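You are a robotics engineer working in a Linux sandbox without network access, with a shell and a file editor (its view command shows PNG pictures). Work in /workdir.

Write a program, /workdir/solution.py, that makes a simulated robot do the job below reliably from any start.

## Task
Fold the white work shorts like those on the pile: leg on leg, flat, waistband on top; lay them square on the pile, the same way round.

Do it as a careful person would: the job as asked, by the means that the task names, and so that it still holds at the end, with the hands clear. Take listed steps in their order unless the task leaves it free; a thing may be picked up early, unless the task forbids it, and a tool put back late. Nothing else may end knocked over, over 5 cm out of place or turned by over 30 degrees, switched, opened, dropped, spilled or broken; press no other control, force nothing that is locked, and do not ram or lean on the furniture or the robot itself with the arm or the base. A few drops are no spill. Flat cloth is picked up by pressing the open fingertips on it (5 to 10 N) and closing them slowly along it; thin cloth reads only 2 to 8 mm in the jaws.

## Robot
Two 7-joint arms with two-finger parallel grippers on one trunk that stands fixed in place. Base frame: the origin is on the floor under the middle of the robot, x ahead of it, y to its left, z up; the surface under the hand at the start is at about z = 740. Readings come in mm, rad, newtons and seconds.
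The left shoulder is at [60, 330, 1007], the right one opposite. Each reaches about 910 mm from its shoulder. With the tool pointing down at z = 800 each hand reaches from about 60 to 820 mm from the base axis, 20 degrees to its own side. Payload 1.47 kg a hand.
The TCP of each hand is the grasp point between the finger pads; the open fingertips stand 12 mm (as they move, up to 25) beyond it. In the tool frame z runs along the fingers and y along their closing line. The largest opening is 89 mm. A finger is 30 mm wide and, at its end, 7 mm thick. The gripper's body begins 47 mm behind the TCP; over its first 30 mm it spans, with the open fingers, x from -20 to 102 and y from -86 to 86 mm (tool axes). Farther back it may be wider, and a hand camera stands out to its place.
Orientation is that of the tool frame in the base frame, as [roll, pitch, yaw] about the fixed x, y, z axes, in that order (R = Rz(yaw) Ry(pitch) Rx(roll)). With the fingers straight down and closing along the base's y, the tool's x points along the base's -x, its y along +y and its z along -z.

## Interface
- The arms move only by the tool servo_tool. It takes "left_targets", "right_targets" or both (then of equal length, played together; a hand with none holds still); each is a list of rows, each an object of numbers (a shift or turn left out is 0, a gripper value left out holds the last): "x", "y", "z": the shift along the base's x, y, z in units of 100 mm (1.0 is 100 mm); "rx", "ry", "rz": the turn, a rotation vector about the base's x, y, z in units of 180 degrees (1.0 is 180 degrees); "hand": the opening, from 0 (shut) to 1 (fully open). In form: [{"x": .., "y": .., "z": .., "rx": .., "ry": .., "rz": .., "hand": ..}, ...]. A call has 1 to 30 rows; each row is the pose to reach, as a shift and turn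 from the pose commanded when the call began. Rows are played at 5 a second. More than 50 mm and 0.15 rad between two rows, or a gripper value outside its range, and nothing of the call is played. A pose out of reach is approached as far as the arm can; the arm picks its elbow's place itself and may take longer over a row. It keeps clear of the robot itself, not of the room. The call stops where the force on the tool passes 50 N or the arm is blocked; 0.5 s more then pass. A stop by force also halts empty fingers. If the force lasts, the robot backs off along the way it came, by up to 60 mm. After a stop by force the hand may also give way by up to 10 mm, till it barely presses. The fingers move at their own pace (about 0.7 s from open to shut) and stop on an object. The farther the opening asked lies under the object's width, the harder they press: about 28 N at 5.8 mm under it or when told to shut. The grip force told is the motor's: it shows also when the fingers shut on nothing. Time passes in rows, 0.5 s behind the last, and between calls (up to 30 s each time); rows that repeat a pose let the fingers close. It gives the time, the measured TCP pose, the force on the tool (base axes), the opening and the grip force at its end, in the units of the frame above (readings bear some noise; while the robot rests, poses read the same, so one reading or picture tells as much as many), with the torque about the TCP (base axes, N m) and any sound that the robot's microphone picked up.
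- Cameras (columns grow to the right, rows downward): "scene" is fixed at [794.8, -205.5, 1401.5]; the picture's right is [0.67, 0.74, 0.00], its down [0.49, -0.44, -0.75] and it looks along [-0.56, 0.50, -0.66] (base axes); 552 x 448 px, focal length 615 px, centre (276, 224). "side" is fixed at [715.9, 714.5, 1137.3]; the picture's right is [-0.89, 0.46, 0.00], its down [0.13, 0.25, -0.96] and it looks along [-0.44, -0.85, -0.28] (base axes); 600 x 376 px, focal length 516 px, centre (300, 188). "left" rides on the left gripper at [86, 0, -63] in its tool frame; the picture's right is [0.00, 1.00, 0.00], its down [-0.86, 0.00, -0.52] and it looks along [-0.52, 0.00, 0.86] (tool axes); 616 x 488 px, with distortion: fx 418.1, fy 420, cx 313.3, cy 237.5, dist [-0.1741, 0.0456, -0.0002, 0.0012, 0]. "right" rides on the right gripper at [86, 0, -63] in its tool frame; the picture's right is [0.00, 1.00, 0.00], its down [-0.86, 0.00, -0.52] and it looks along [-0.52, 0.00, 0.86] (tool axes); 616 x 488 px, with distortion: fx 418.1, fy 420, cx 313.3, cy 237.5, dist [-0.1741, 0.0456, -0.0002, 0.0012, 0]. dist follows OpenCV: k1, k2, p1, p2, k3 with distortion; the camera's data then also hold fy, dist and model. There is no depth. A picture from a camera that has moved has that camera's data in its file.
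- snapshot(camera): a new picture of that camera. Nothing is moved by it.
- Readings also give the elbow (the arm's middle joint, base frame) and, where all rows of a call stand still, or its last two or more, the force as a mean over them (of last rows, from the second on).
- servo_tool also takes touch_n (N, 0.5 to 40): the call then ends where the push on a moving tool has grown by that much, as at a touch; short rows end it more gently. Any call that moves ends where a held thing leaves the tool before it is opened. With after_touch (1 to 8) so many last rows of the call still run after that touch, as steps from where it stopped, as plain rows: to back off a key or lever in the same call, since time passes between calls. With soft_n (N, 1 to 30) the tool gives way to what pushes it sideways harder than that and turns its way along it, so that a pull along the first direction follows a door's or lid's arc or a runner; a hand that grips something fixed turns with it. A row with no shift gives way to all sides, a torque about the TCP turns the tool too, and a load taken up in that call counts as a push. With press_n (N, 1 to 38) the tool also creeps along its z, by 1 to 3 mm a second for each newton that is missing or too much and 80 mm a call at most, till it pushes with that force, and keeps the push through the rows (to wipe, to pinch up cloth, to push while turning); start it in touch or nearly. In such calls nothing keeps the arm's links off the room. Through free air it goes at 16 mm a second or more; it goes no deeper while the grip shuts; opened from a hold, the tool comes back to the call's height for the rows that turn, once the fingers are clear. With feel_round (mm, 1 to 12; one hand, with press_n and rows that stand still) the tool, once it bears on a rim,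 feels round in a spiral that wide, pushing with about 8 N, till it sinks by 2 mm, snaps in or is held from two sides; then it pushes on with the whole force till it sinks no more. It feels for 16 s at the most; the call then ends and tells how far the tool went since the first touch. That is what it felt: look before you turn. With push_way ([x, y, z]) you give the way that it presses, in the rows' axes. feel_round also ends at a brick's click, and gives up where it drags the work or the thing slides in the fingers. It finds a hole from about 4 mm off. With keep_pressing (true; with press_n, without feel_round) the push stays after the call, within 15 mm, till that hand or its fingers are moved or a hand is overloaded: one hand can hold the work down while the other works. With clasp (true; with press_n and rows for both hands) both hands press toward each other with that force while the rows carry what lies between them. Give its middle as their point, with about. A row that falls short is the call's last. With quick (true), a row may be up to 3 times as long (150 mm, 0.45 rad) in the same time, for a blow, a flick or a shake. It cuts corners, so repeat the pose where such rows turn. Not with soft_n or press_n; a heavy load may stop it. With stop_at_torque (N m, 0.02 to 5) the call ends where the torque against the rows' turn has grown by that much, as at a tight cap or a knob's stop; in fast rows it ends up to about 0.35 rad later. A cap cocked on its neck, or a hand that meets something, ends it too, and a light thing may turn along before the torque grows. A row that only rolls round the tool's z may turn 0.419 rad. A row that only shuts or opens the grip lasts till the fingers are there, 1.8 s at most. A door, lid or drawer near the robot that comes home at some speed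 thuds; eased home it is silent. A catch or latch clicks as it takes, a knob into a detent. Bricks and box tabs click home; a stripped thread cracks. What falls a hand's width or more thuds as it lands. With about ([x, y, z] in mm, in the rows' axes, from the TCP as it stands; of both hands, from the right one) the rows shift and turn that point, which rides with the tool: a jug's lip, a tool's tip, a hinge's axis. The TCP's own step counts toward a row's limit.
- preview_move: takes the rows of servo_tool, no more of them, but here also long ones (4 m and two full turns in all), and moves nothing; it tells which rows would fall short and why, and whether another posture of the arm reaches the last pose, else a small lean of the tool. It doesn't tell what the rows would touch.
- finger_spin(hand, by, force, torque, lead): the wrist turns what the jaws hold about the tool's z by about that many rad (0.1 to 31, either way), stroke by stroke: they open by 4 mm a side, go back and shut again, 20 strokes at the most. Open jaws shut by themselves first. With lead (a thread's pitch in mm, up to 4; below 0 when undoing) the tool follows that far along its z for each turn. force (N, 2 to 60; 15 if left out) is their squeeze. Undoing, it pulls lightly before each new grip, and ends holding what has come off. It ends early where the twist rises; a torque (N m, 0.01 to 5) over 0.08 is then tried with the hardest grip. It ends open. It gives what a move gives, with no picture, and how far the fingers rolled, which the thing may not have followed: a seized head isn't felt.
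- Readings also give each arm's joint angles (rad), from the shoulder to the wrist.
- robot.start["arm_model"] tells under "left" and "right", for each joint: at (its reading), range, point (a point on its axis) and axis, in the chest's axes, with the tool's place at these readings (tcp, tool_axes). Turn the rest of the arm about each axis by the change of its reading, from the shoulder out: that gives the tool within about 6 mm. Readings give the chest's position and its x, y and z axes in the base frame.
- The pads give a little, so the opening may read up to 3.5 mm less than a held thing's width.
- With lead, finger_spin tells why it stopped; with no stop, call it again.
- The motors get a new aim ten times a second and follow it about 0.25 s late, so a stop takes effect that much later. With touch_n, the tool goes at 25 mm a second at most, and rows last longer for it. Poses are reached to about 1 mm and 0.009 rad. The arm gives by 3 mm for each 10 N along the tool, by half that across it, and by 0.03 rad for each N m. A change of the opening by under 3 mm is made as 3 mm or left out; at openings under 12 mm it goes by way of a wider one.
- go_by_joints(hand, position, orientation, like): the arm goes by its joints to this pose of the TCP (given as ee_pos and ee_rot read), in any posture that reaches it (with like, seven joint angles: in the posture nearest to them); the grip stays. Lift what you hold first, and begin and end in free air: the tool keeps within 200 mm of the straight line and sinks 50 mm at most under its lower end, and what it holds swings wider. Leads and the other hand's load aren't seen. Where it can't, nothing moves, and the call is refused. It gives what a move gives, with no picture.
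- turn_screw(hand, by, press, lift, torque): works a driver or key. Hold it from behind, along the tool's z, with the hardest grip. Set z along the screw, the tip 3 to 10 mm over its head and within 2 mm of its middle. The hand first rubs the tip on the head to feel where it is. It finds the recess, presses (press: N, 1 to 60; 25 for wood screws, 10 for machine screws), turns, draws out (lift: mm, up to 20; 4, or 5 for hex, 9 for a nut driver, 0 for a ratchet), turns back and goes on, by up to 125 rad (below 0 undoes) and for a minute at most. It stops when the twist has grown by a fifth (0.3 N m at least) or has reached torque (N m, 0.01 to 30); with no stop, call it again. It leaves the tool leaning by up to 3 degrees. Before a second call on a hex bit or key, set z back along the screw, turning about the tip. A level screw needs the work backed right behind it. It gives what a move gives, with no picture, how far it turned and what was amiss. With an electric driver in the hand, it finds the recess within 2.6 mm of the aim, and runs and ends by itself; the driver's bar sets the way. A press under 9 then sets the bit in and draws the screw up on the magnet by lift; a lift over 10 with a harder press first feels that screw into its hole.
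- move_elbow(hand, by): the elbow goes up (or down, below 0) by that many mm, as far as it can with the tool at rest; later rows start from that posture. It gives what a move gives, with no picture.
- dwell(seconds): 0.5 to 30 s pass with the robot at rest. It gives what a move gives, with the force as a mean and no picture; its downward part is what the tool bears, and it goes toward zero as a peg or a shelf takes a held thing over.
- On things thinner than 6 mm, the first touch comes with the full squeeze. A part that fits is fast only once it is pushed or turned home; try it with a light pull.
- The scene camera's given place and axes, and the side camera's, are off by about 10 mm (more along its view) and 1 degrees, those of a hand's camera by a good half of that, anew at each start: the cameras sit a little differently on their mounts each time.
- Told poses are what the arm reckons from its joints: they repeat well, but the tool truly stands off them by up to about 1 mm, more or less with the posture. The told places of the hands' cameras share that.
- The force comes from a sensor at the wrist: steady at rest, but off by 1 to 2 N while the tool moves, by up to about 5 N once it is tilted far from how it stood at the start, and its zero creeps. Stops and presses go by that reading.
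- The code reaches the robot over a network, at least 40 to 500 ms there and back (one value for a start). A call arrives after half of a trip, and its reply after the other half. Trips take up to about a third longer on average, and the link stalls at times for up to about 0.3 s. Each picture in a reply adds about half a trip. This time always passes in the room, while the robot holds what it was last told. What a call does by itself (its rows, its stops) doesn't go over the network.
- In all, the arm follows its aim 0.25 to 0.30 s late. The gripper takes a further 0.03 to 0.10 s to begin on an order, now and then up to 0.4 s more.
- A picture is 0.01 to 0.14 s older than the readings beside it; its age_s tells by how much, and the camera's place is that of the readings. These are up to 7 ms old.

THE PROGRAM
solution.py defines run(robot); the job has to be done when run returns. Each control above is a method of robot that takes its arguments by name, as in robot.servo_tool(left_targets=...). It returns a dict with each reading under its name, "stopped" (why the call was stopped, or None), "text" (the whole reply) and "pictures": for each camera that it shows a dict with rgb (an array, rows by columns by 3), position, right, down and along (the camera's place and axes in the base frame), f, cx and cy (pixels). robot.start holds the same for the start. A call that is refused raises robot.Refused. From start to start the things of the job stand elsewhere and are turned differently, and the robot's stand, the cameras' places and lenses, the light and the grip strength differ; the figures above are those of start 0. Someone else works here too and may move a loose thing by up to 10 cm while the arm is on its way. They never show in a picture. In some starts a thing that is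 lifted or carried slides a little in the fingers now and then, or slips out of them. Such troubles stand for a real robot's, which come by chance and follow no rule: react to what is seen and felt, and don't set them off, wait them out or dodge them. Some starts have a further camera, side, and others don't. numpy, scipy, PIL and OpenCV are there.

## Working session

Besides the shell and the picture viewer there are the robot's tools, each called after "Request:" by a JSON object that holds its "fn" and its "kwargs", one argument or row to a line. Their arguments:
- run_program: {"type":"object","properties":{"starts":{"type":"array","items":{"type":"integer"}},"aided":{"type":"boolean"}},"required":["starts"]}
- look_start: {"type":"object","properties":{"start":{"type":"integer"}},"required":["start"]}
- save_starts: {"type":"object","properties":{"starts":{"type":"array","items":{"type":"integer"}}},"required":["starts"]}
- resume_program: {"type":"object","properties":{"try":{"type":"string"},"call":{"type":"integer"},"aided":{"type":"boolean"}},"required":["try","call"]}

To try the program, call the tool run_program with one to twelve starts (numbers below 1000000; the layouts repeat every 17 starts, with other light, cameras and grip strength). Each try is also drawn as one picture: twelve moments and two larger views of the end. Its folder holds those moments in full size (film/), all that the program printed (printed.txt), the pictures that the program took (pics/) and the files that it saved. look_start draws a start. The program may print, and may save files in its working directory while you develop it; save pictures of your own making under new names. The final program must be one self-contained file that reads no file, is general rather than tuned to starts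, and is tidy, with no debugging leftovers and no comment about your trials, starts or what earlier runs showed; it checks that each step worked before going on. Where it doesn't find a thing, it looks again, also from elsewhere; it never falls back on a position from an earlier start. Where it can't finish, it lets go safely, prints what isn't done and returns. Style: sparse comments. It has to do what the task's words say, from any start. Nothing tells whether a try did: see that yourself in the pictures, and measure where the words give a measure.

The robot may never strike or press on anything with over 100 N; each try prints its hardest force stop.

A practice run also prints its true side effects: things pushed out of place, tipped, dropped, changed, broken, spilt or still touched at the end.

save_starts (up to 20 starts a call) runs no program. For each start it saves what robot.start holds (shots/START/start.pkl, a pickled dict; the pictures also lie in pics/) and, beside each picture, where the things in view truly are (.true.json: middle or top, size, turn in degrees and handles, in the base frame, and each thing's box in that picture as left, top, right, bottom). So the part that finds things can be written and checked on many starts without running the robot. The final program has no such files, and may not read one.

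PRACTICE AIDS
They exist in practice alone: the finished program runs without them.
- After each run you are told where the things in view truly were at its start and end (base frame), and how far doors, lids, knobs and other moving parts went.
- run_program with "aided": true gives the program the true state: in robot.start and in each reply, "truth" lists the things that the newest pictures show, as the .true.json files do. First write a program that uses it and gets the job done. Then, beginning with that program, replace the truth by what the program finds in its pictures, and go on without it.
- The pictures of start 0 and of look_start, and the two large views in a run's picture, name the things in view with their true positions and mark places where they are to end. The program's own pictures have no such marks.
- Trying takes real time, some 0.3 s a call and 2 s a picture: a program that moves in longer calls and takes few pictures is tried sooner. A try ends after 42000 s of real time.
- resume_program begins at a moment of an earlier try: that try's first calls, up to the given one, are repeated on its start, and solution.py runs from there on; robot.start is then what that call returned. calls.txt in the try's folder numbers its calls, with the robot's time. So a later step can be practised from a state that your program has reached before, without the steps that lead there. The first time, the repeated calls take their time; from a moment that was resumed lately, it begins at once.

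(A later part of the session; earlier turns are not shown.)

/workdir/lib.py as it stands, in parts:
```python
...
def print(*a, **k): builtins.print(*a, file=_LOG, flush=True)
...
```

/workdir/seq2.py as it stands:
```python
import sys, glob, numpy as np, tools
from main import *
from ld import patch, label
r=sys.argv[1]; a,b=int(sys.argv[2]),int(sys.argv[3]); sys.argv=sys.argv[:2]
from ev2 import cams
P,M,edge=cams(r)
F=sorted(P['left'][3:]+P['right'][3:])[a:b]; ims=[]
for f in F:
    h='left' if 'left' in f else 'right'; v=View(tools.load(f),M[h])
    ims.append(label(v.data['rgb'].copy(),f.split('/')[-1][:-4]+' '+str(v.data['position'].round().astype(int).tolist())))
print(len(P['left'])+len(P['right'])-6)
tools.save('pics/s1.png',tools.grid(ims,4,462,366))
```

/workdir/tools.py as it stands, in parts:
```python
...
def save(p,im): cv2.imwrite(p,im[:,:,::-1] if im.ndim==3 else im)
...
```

View /workdir/runs/016_start126/film.png

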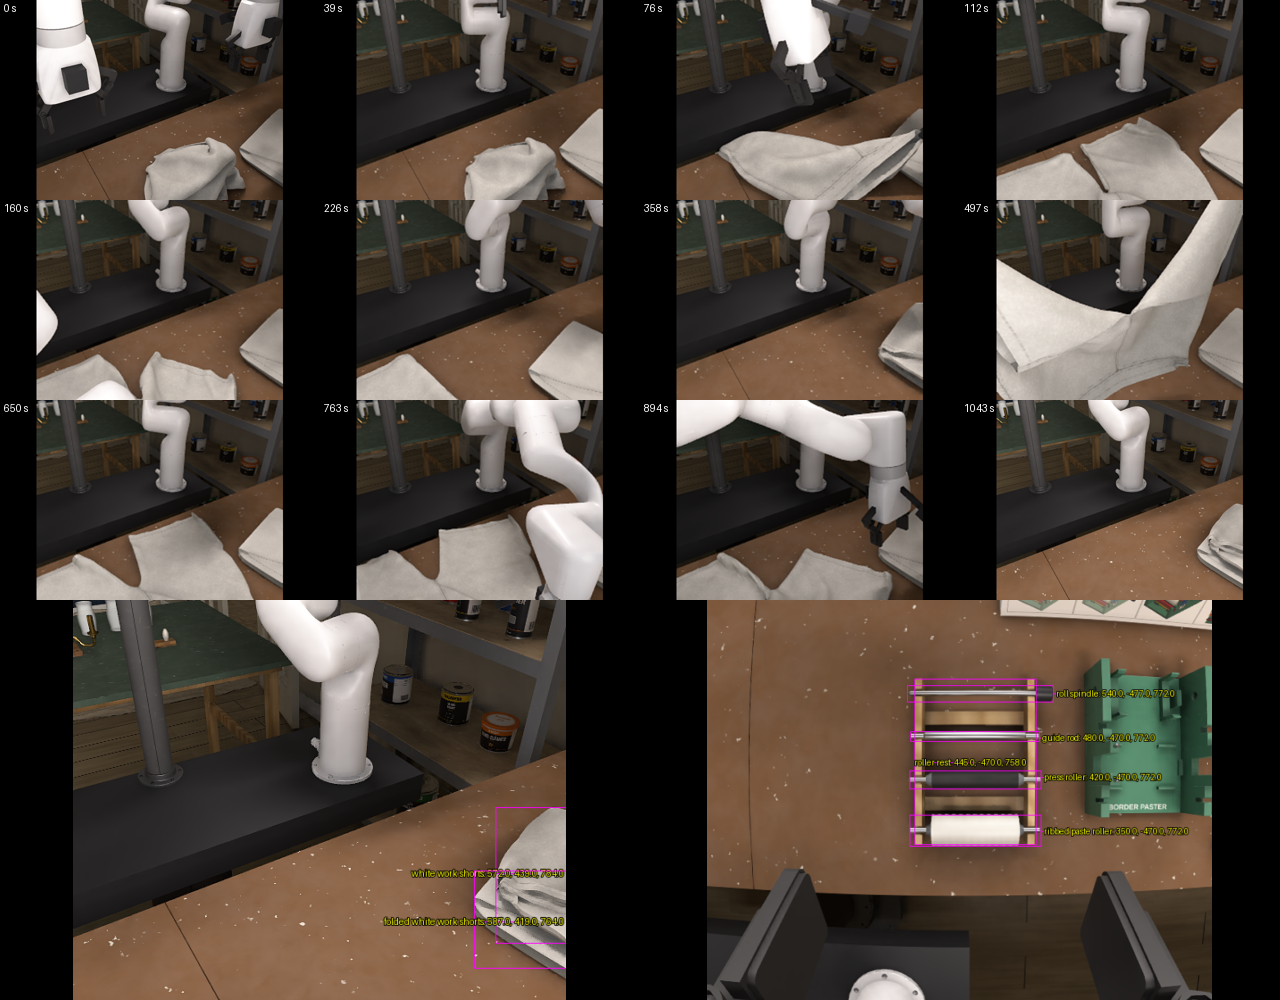

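```bash
cd /workdir && cut -c1-150 runs/016_start126/calls.txt | sed -n 1,30p; python seq2.py runs/016_start126 0 24
```

```text
1 3.5 s go_by_joints
2 6.7 s go_by_joints
3 8.1 s servo_tool
4 9.7 s go_by_joints
5 12.0 s go_by_joints
6 13.4 s servo_tool
7 13.6 s snapshot
8 13.9 s snapshot
9 16.4 s go_by_joints
10 19.2 s go_by_joints
11 20.5 s servo_tool
12 20.8 s snapshot
13 21.1 s snapshot
14 25.1 s go_by_joints
15 27.5 s go_by_joints
16 28.8 s servo_tool
17 29.0 s snapshot
18 29.4 s snapshot
19 32.3 s go_by_joints
20 34.3 s go_by_joints
21 35.6 s servo_tool
22 35.8 s snapshot
23 38.8 s go_by_joints
24 40.1 s servo_tool
25 40.4 s snapshot
26 42.3 s go_by_joints
27 43.7 s servo_tool
28 43.9 s snapshot
29 46.1 s go_by_joints
30 47.5 s servo_tool
59
```

View /workdir/pics/s1.png

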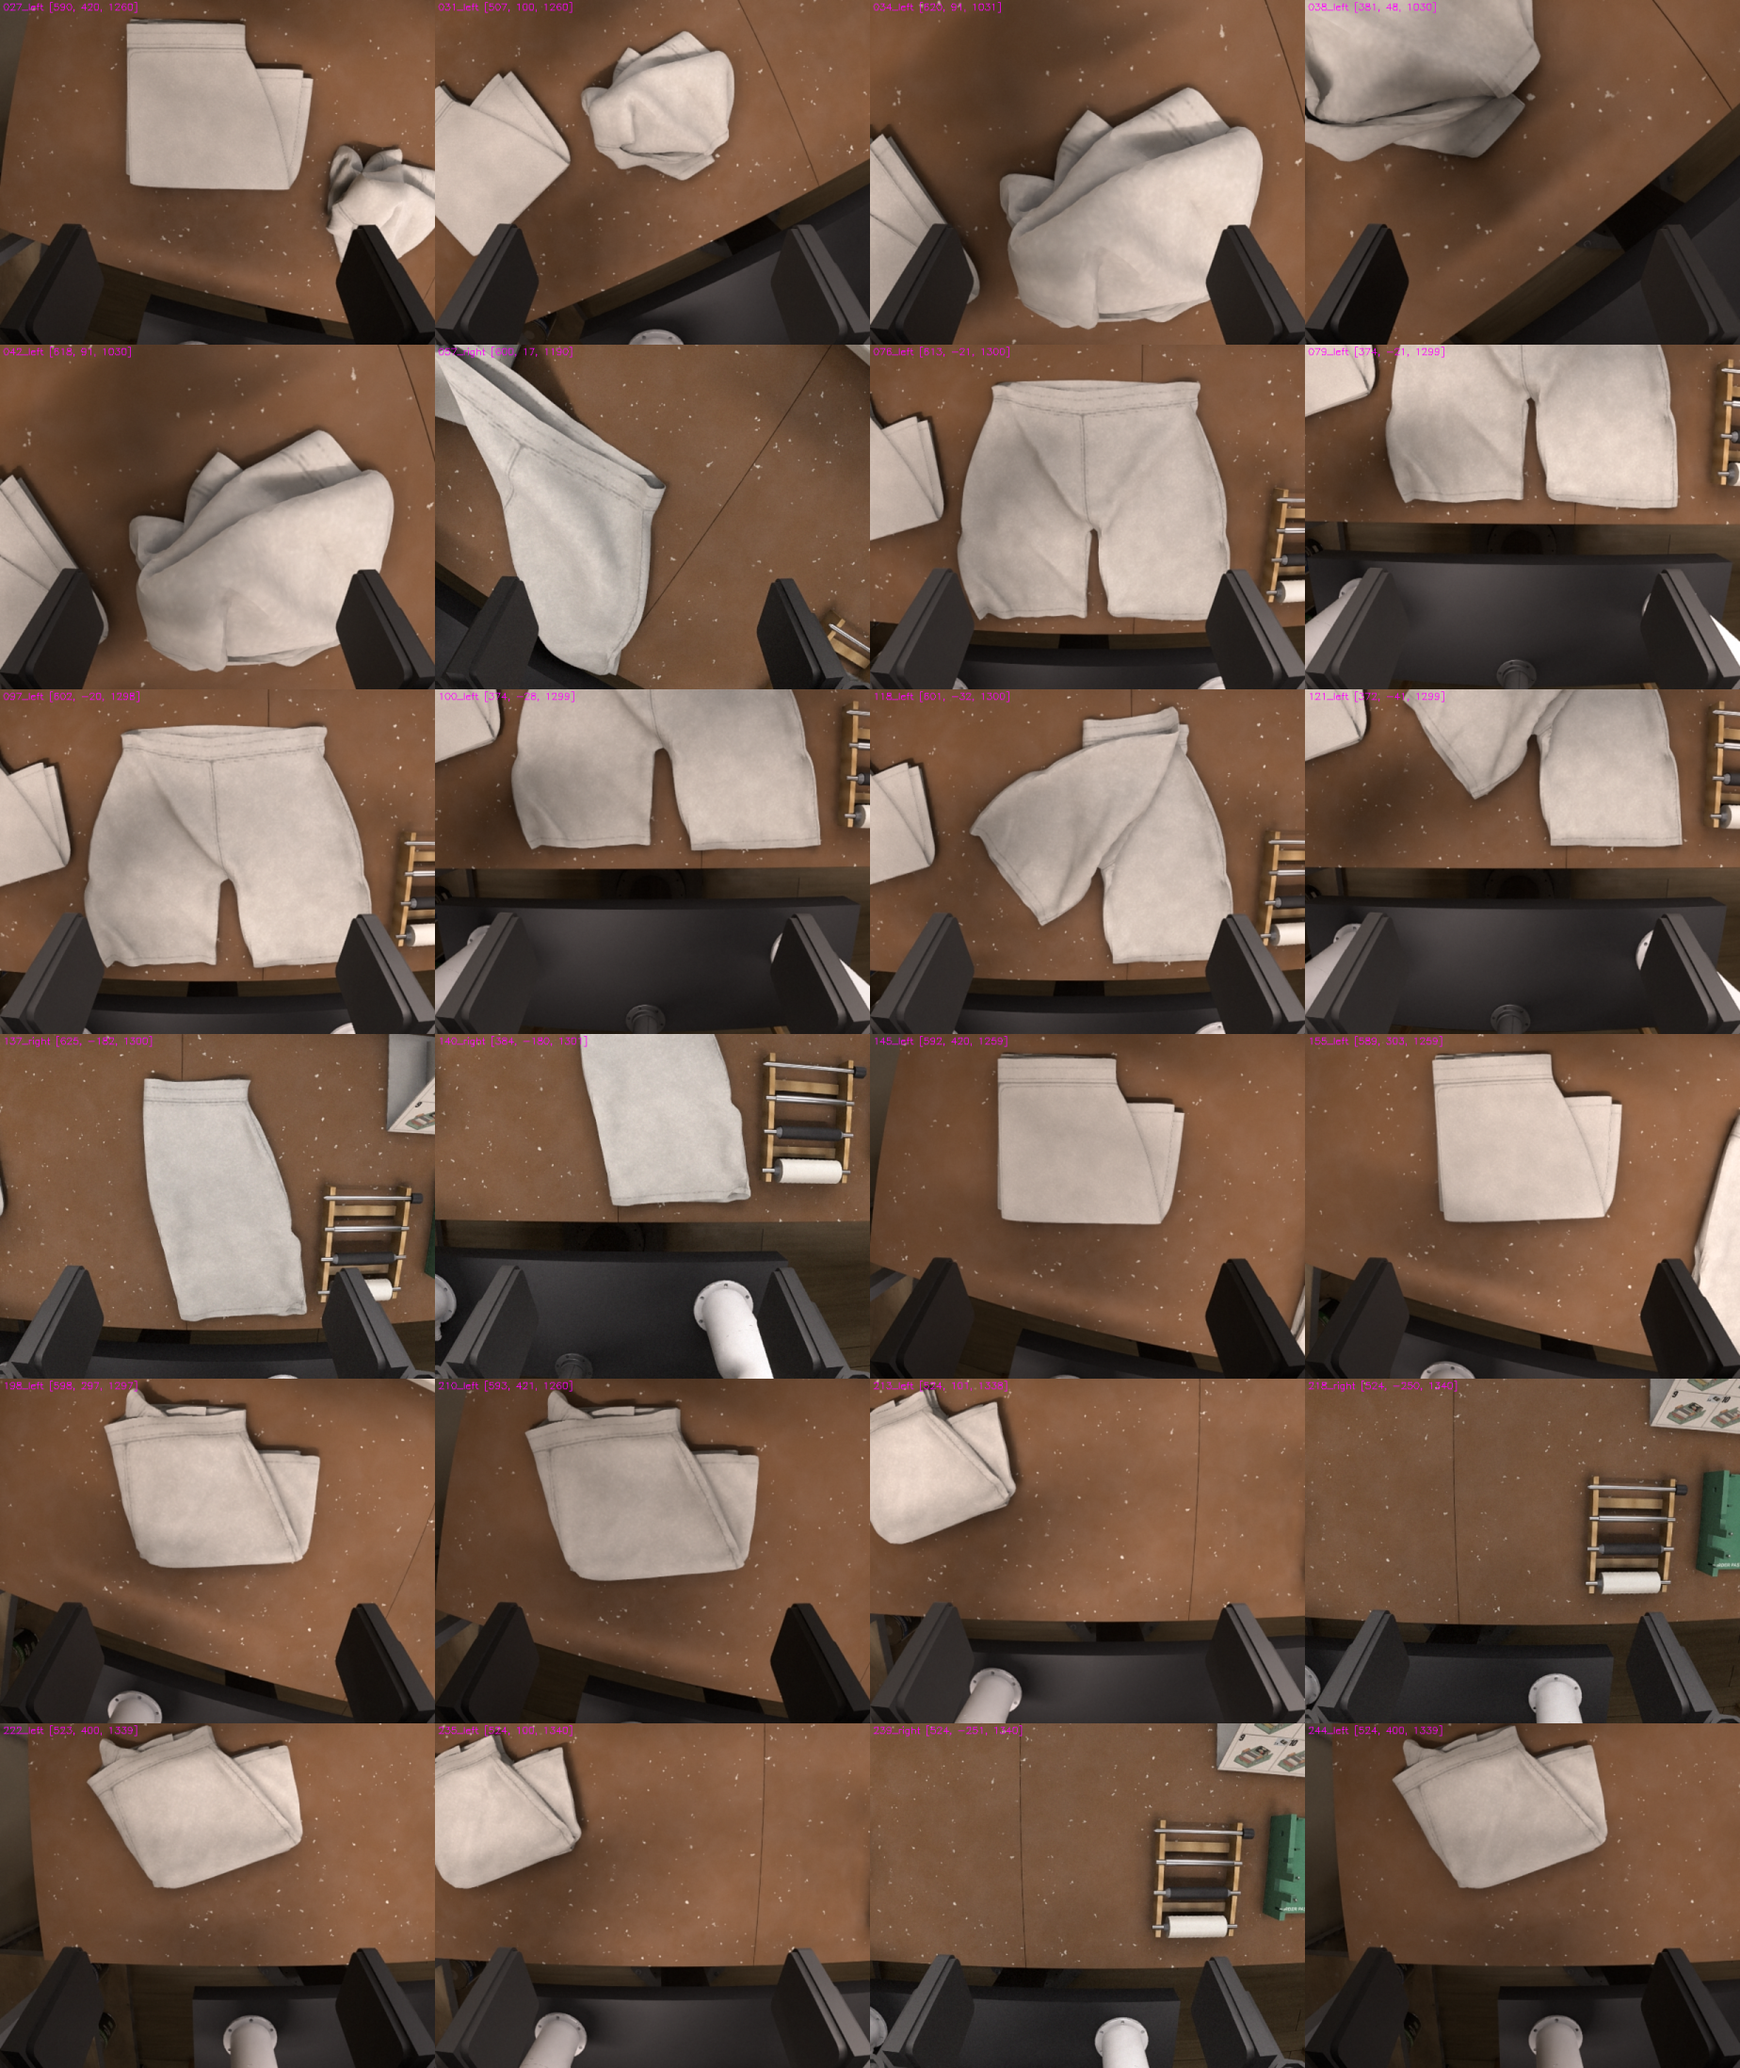

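```bash
cd /workdir && python seq2.py runs/016_start126 24 59 && python -c "
from PIL import Image
im=Image.open('pics/s1.png'); print(im.size); im.resize((im.width*2//3,im.height*2//3)).save('pics/s2.png')"
```

```text
59
(1848, 3294)
```

View /workdir/pics/s2.png

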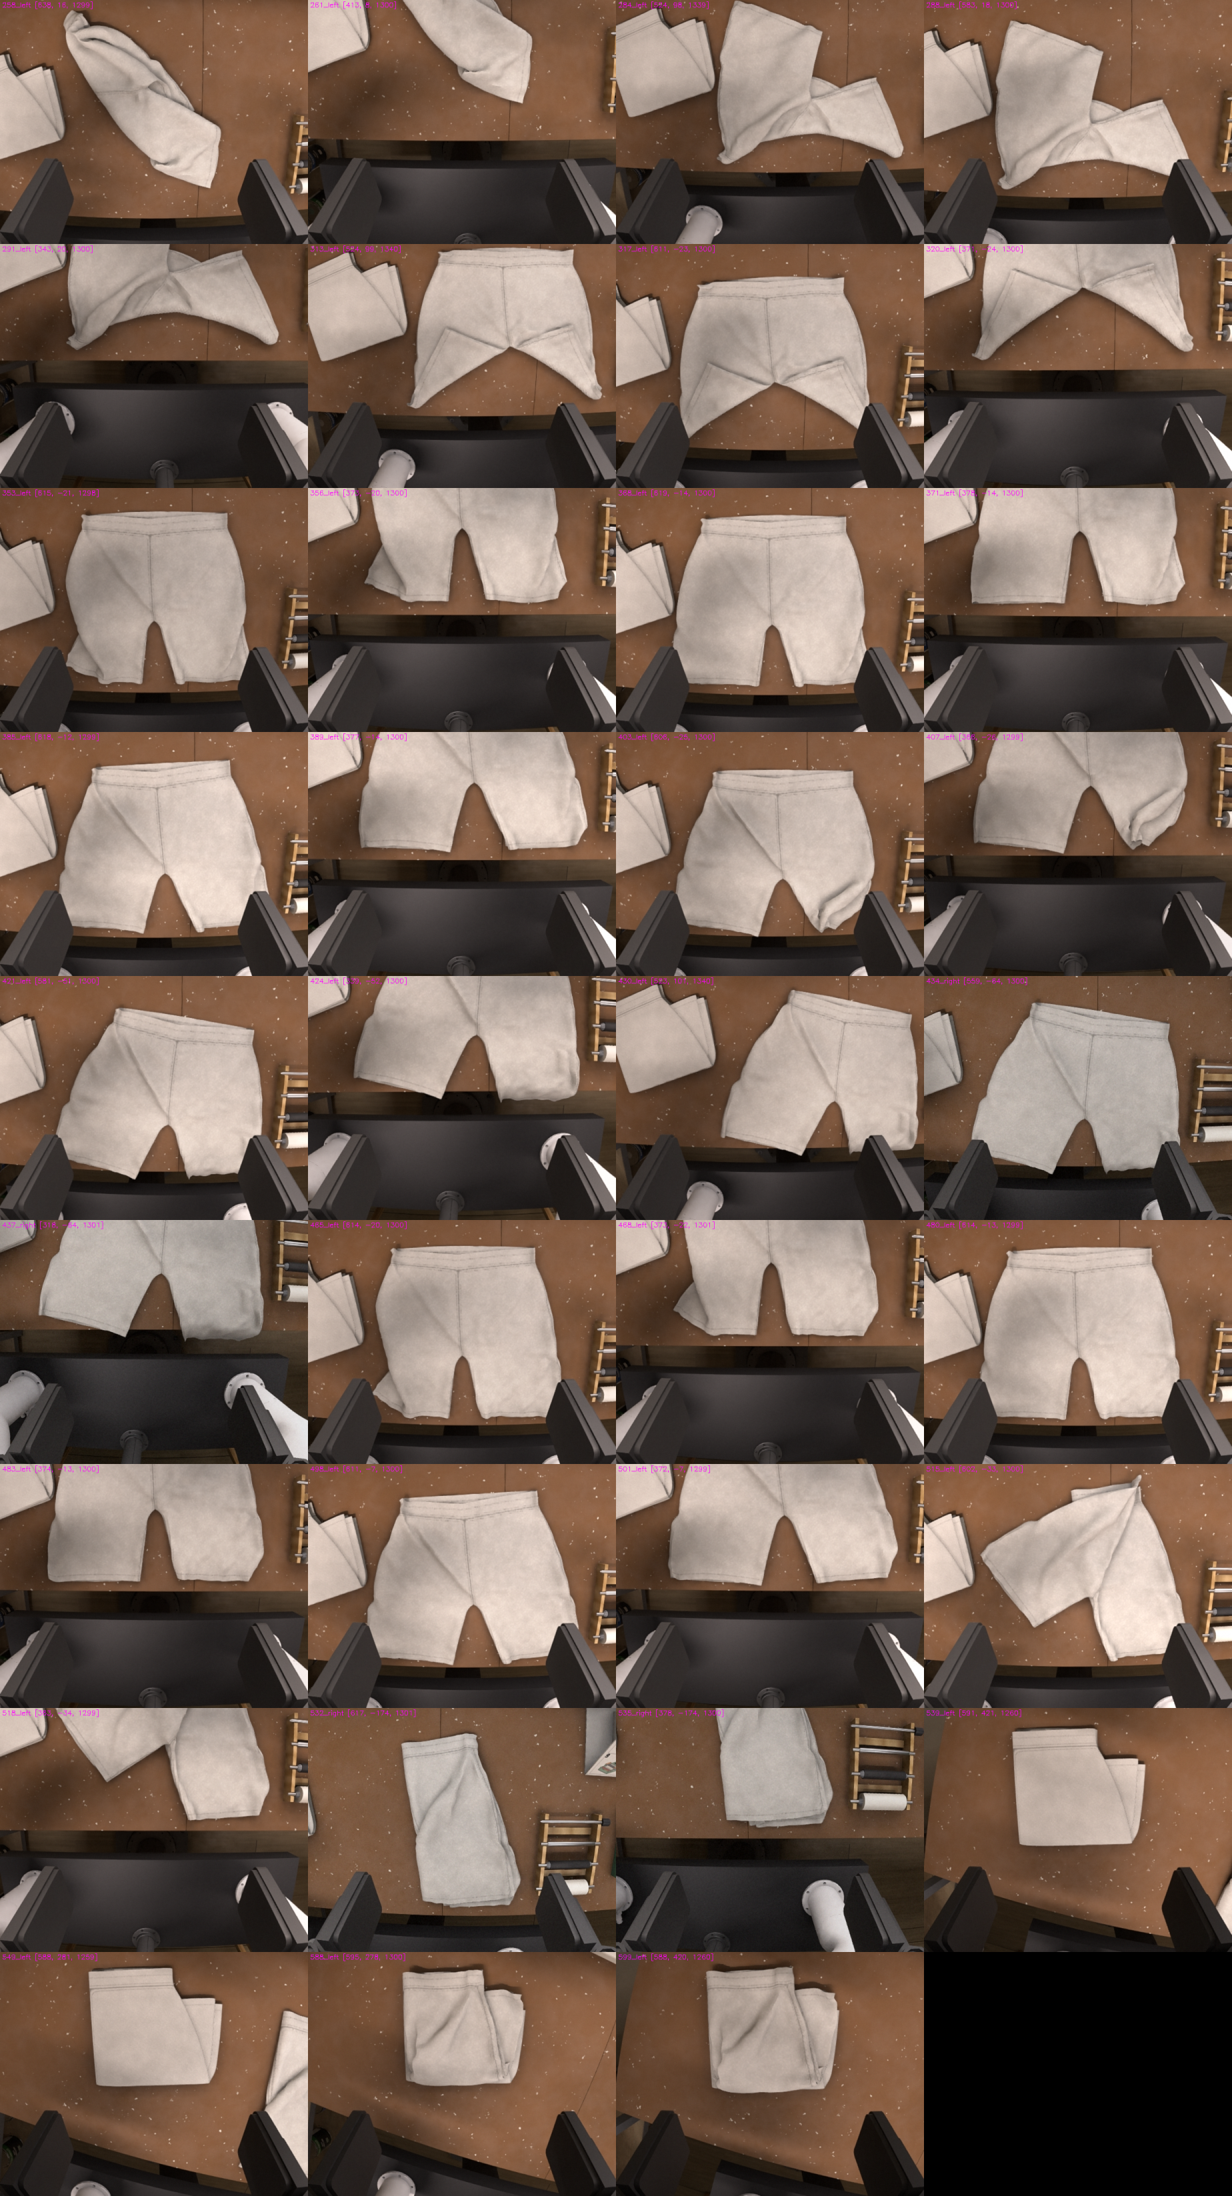

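```bash
cd /workdir && python seq2.py runs/016_start134 0 40 && python -c "
from PIL import Image
im=Image.open('pics/s1.png'); print(im.size); im.resize((im.width*2//3,im.height*2//3)).save('pics/s2.png')" && python seq2.py runs/016_start125 0 40 && python -c "
from PIL import Image
im=Image.open('pics/s1.png'); print(im.size); im.resize((im.width*2//3,im.height*2//3)).save('pics/s3.png')"
```

```text
35
(1848, 3294)
25
(1848, 2562)
```

View /workdir/pics/s2.png

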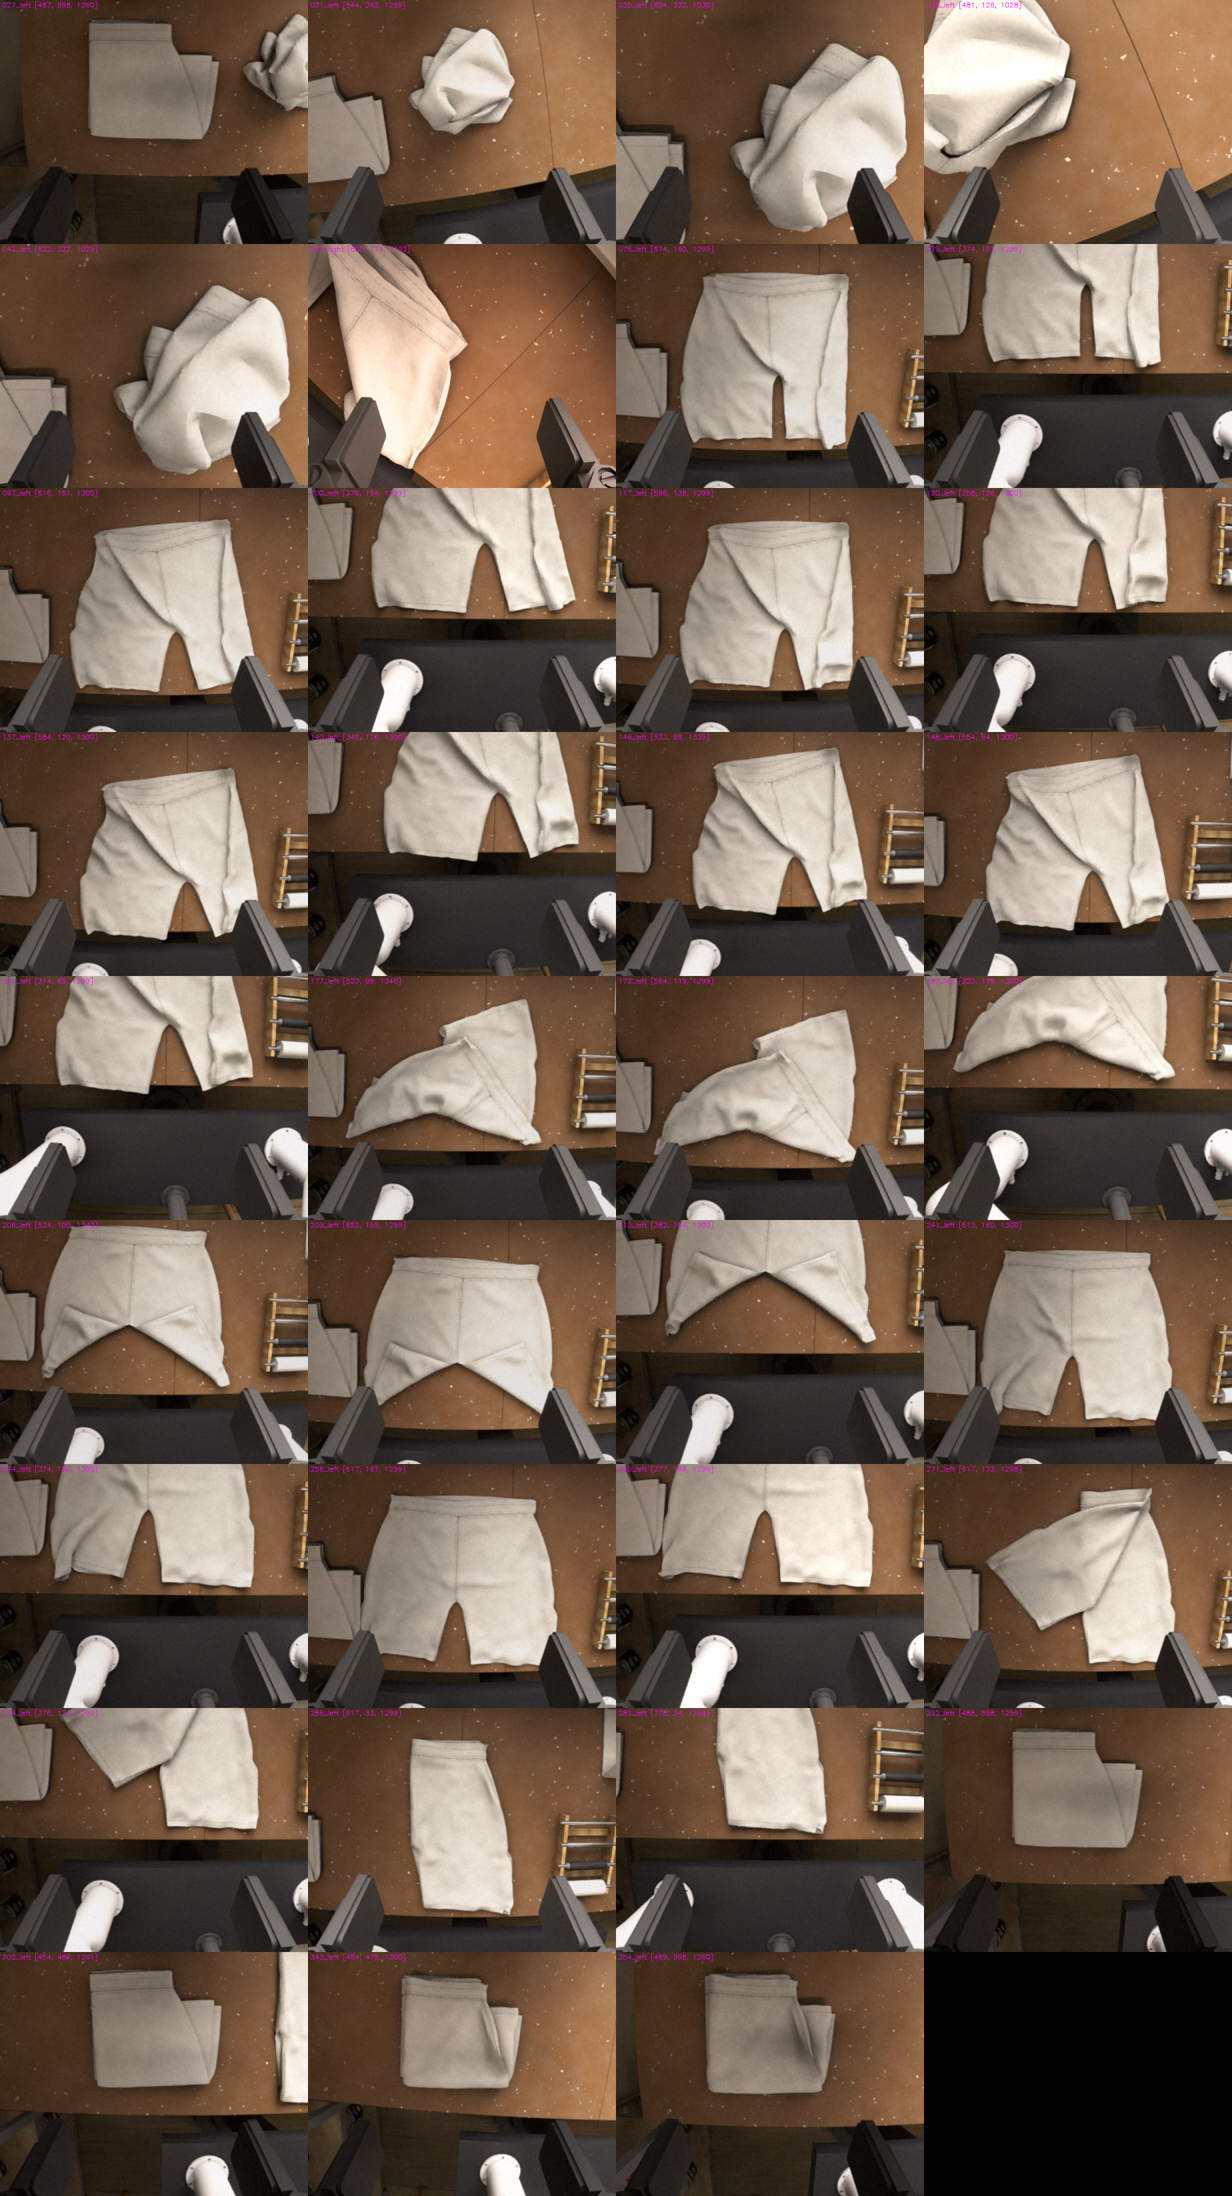

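View /workdir/pics/s3.png

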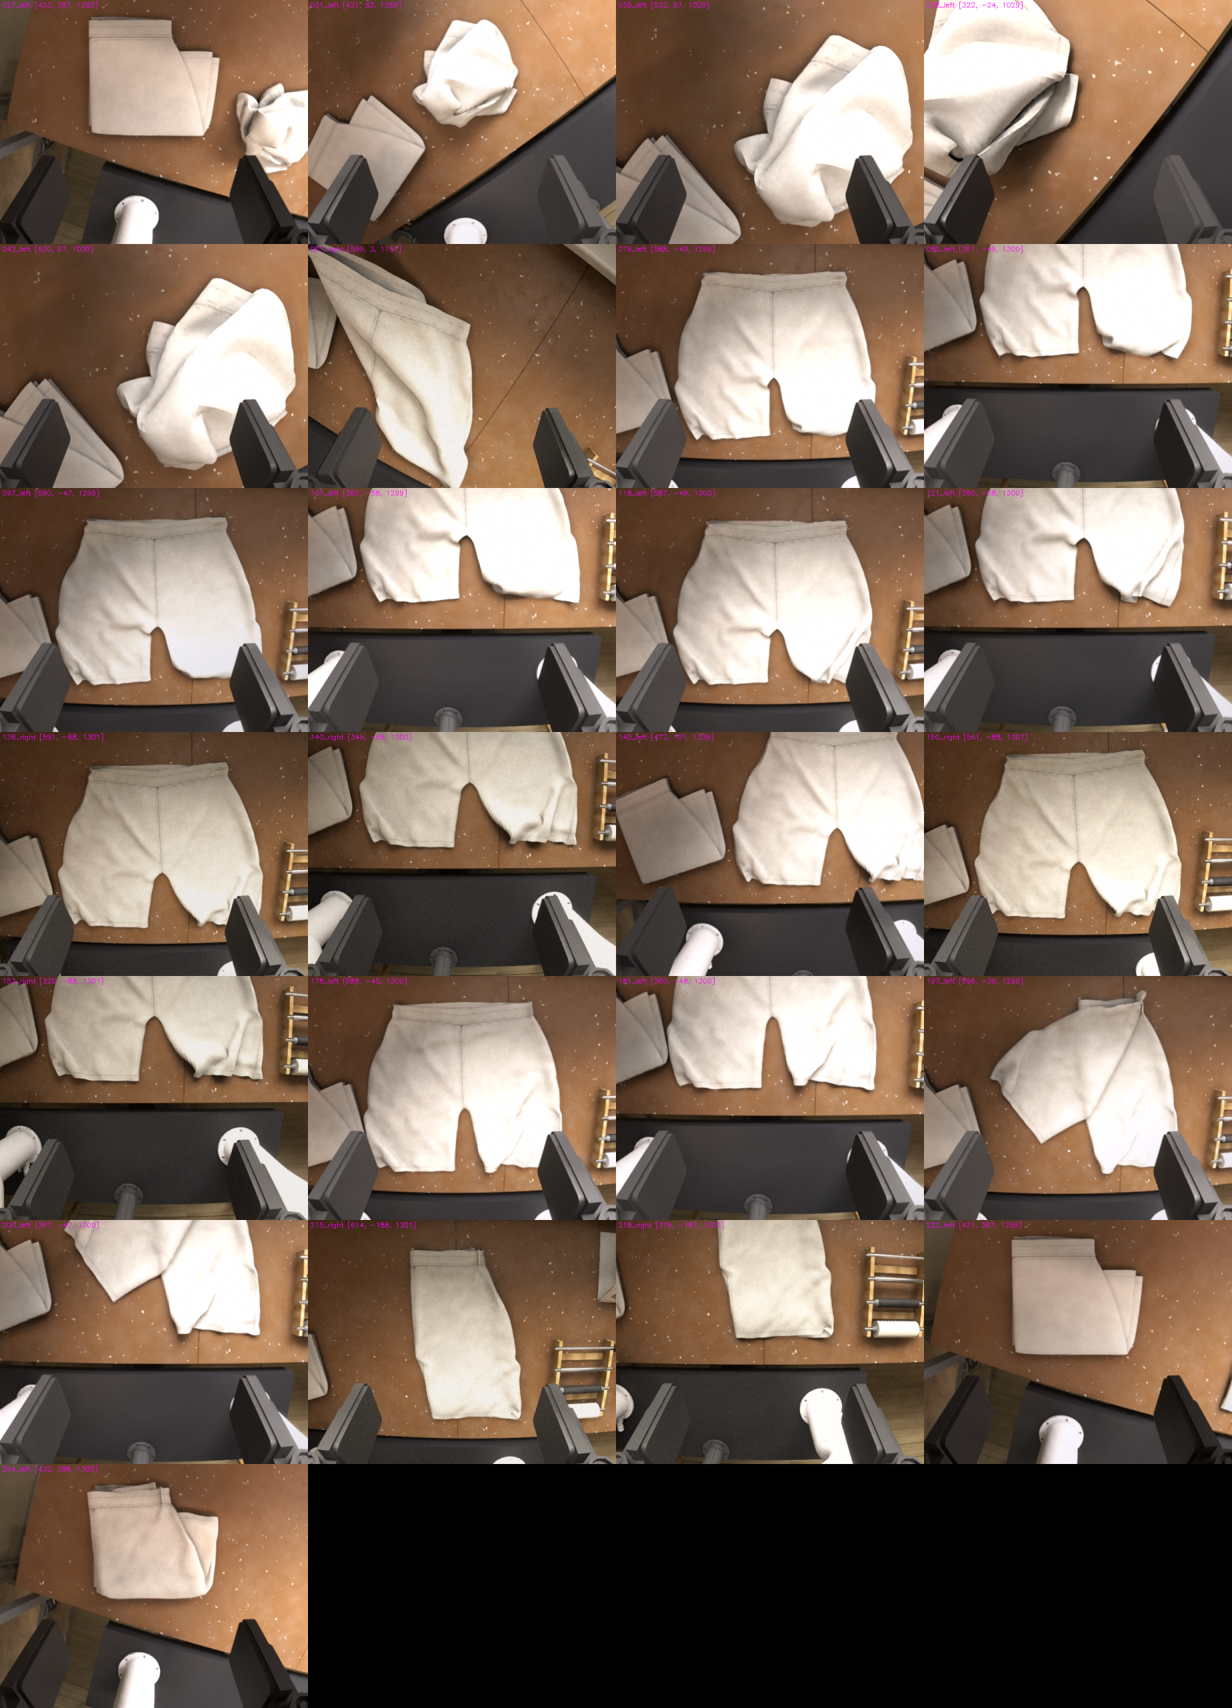

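```bash
cd /workdir && cat /tmp/s7.py; python ev2.py 016 "{126:(587,419,18)}"
```

```text
import sys,glob,re; sys.path.insert(0,'/workdir')
pat=sys.argv[1]; sys.argv=sys.argv[:1]
from ld import *
from ev2 import cams, TRUE
import pickle
from multiprocessing import Pool
def one(r):
    rows=[]
    k=int(r.split('start')[-1]); name=r[5:8]+'_'+str(k)
    try: P,M,edge=cams(r)
    except Exception as e: return rows
    F=sorted(P['left'][3:]+P['right'][3:],key=lambda f:int(f.split('/')[-1].split('_')[0]))
    V=[View(tools.load(f),M['left' if 'left' in f else 'right']) for f in F]
    z=[v.data['position'][2] for v in V]; t=TRUE[k%17]
    for i in range(2,len(V)-1):
        if abs(z[i]-1260)<8 and abs(z[i-1]-1300)<8 and abs(z[i-2]-1300)<8 and V[i].data['position'][1]>250 and V[i-1].data['position'][1]<60:
            n=i+1
            while n<len(V) and abs(z[n]-1260)<8: n+=1
            if n>=len(V) or abs(z[n]-1300)>8 or V[n].data['position'][1]<200: continue
            j=Job.__new__(Job); j.edge=edge; j.pile=np.array([t[0]-3,t[1],np.radians(t[2])])
            j.overview=lambda m,i=i:V[i-2:i]
            mid=(V[i-2].data['position'][:2]+V[i-1].data['position'][:2])/2+(10,0)
            try: inner,outer,jut=j.measure_half(mid)
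            except Trouble as e: continue
            o=j.outline(V[i-2:i],mid); ac=unit(inner-outer); fr=np.array([-left_of(ac),ac]); loc=(o-inner)@fr.T
            half=patch(V[i-2:i],inner,fr,np.arange(280,-270,-1.5),np.arange(50,-350,-1.5))
            # spread shorts just before the first flip
            f2=j.outline(V[i-6:i-4],mid+(0,140)) if i>=6 else None
            j.pile,fit=find_pile(V[n-1],edge); A=axes(j.pile[2]); c=j.pile[:2]+np.array([3,1.])@A
            fin=patch([V[n]],c,A,np.arange(170,-170,-.5),np.arange(190,-190,-.5),784)
            bare=patch([V[n-1]],c,A,np.arange(170,-170,-.5),np.arange(190,-190,-.5),768)
            rows.append(dict(name=name,lay=k%17,loc=loc,jut=jut,gap=norm(inner-outer),half=half,fin=fin,bare=bare,flat=f2,inner=inner,fr=fr))
    return rows
with Pool(4) as p: rows=sum(p.map(one,sorted(glob.glob(f'runs/{pat}_start*'))),[])
pickle.dump(rows,open('/tmp/s7.pkl','wb'))
for x in sorted(rows,key=lambda x:np.ptp(x['loc'][:,1])):
    l=x['loc']; print(x['name'],x['lay'],'half width %.0f'%np.ptp(l[:,1]),'left %.0f right %.0f at %.0f'%(l[:,1].max(),l[:,1].min(),l[np.argmin(l[:,1]),0]),'gap %.0f'%x['gap'])
119 0 over true box far,left,near,right [-6, -6, 16, 4] 
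120 1 over true box far,left,near,right [-9, -5, 14, -1] 
122 3 over true box far,left,near,right [-3, -4, 5, -13] 
123 4 over true box far,left,near,right [-1, -6, 0, 3] 
125 6 over true box far,left,near,right [2, 3, 3, -4] 
126 7 over true box far,left,near,right [1, -8, 1, -16] 
127 8 over true box far,left,near,right [-11, 0, 9, -13] 
128 9 over true box far,left,near,right [-1, -2, -1, -12] 
130 11 over true box far,left,near,right [3, -3, -4, -15] 
134 15 over true box far,left,near,right [-11, -14, 7, -10] 
139 3 over true box far,left,near,right [1, -1, 0, -14] 
147 11 over true box far,left,near,right [1, -3, 1, -1] 
```

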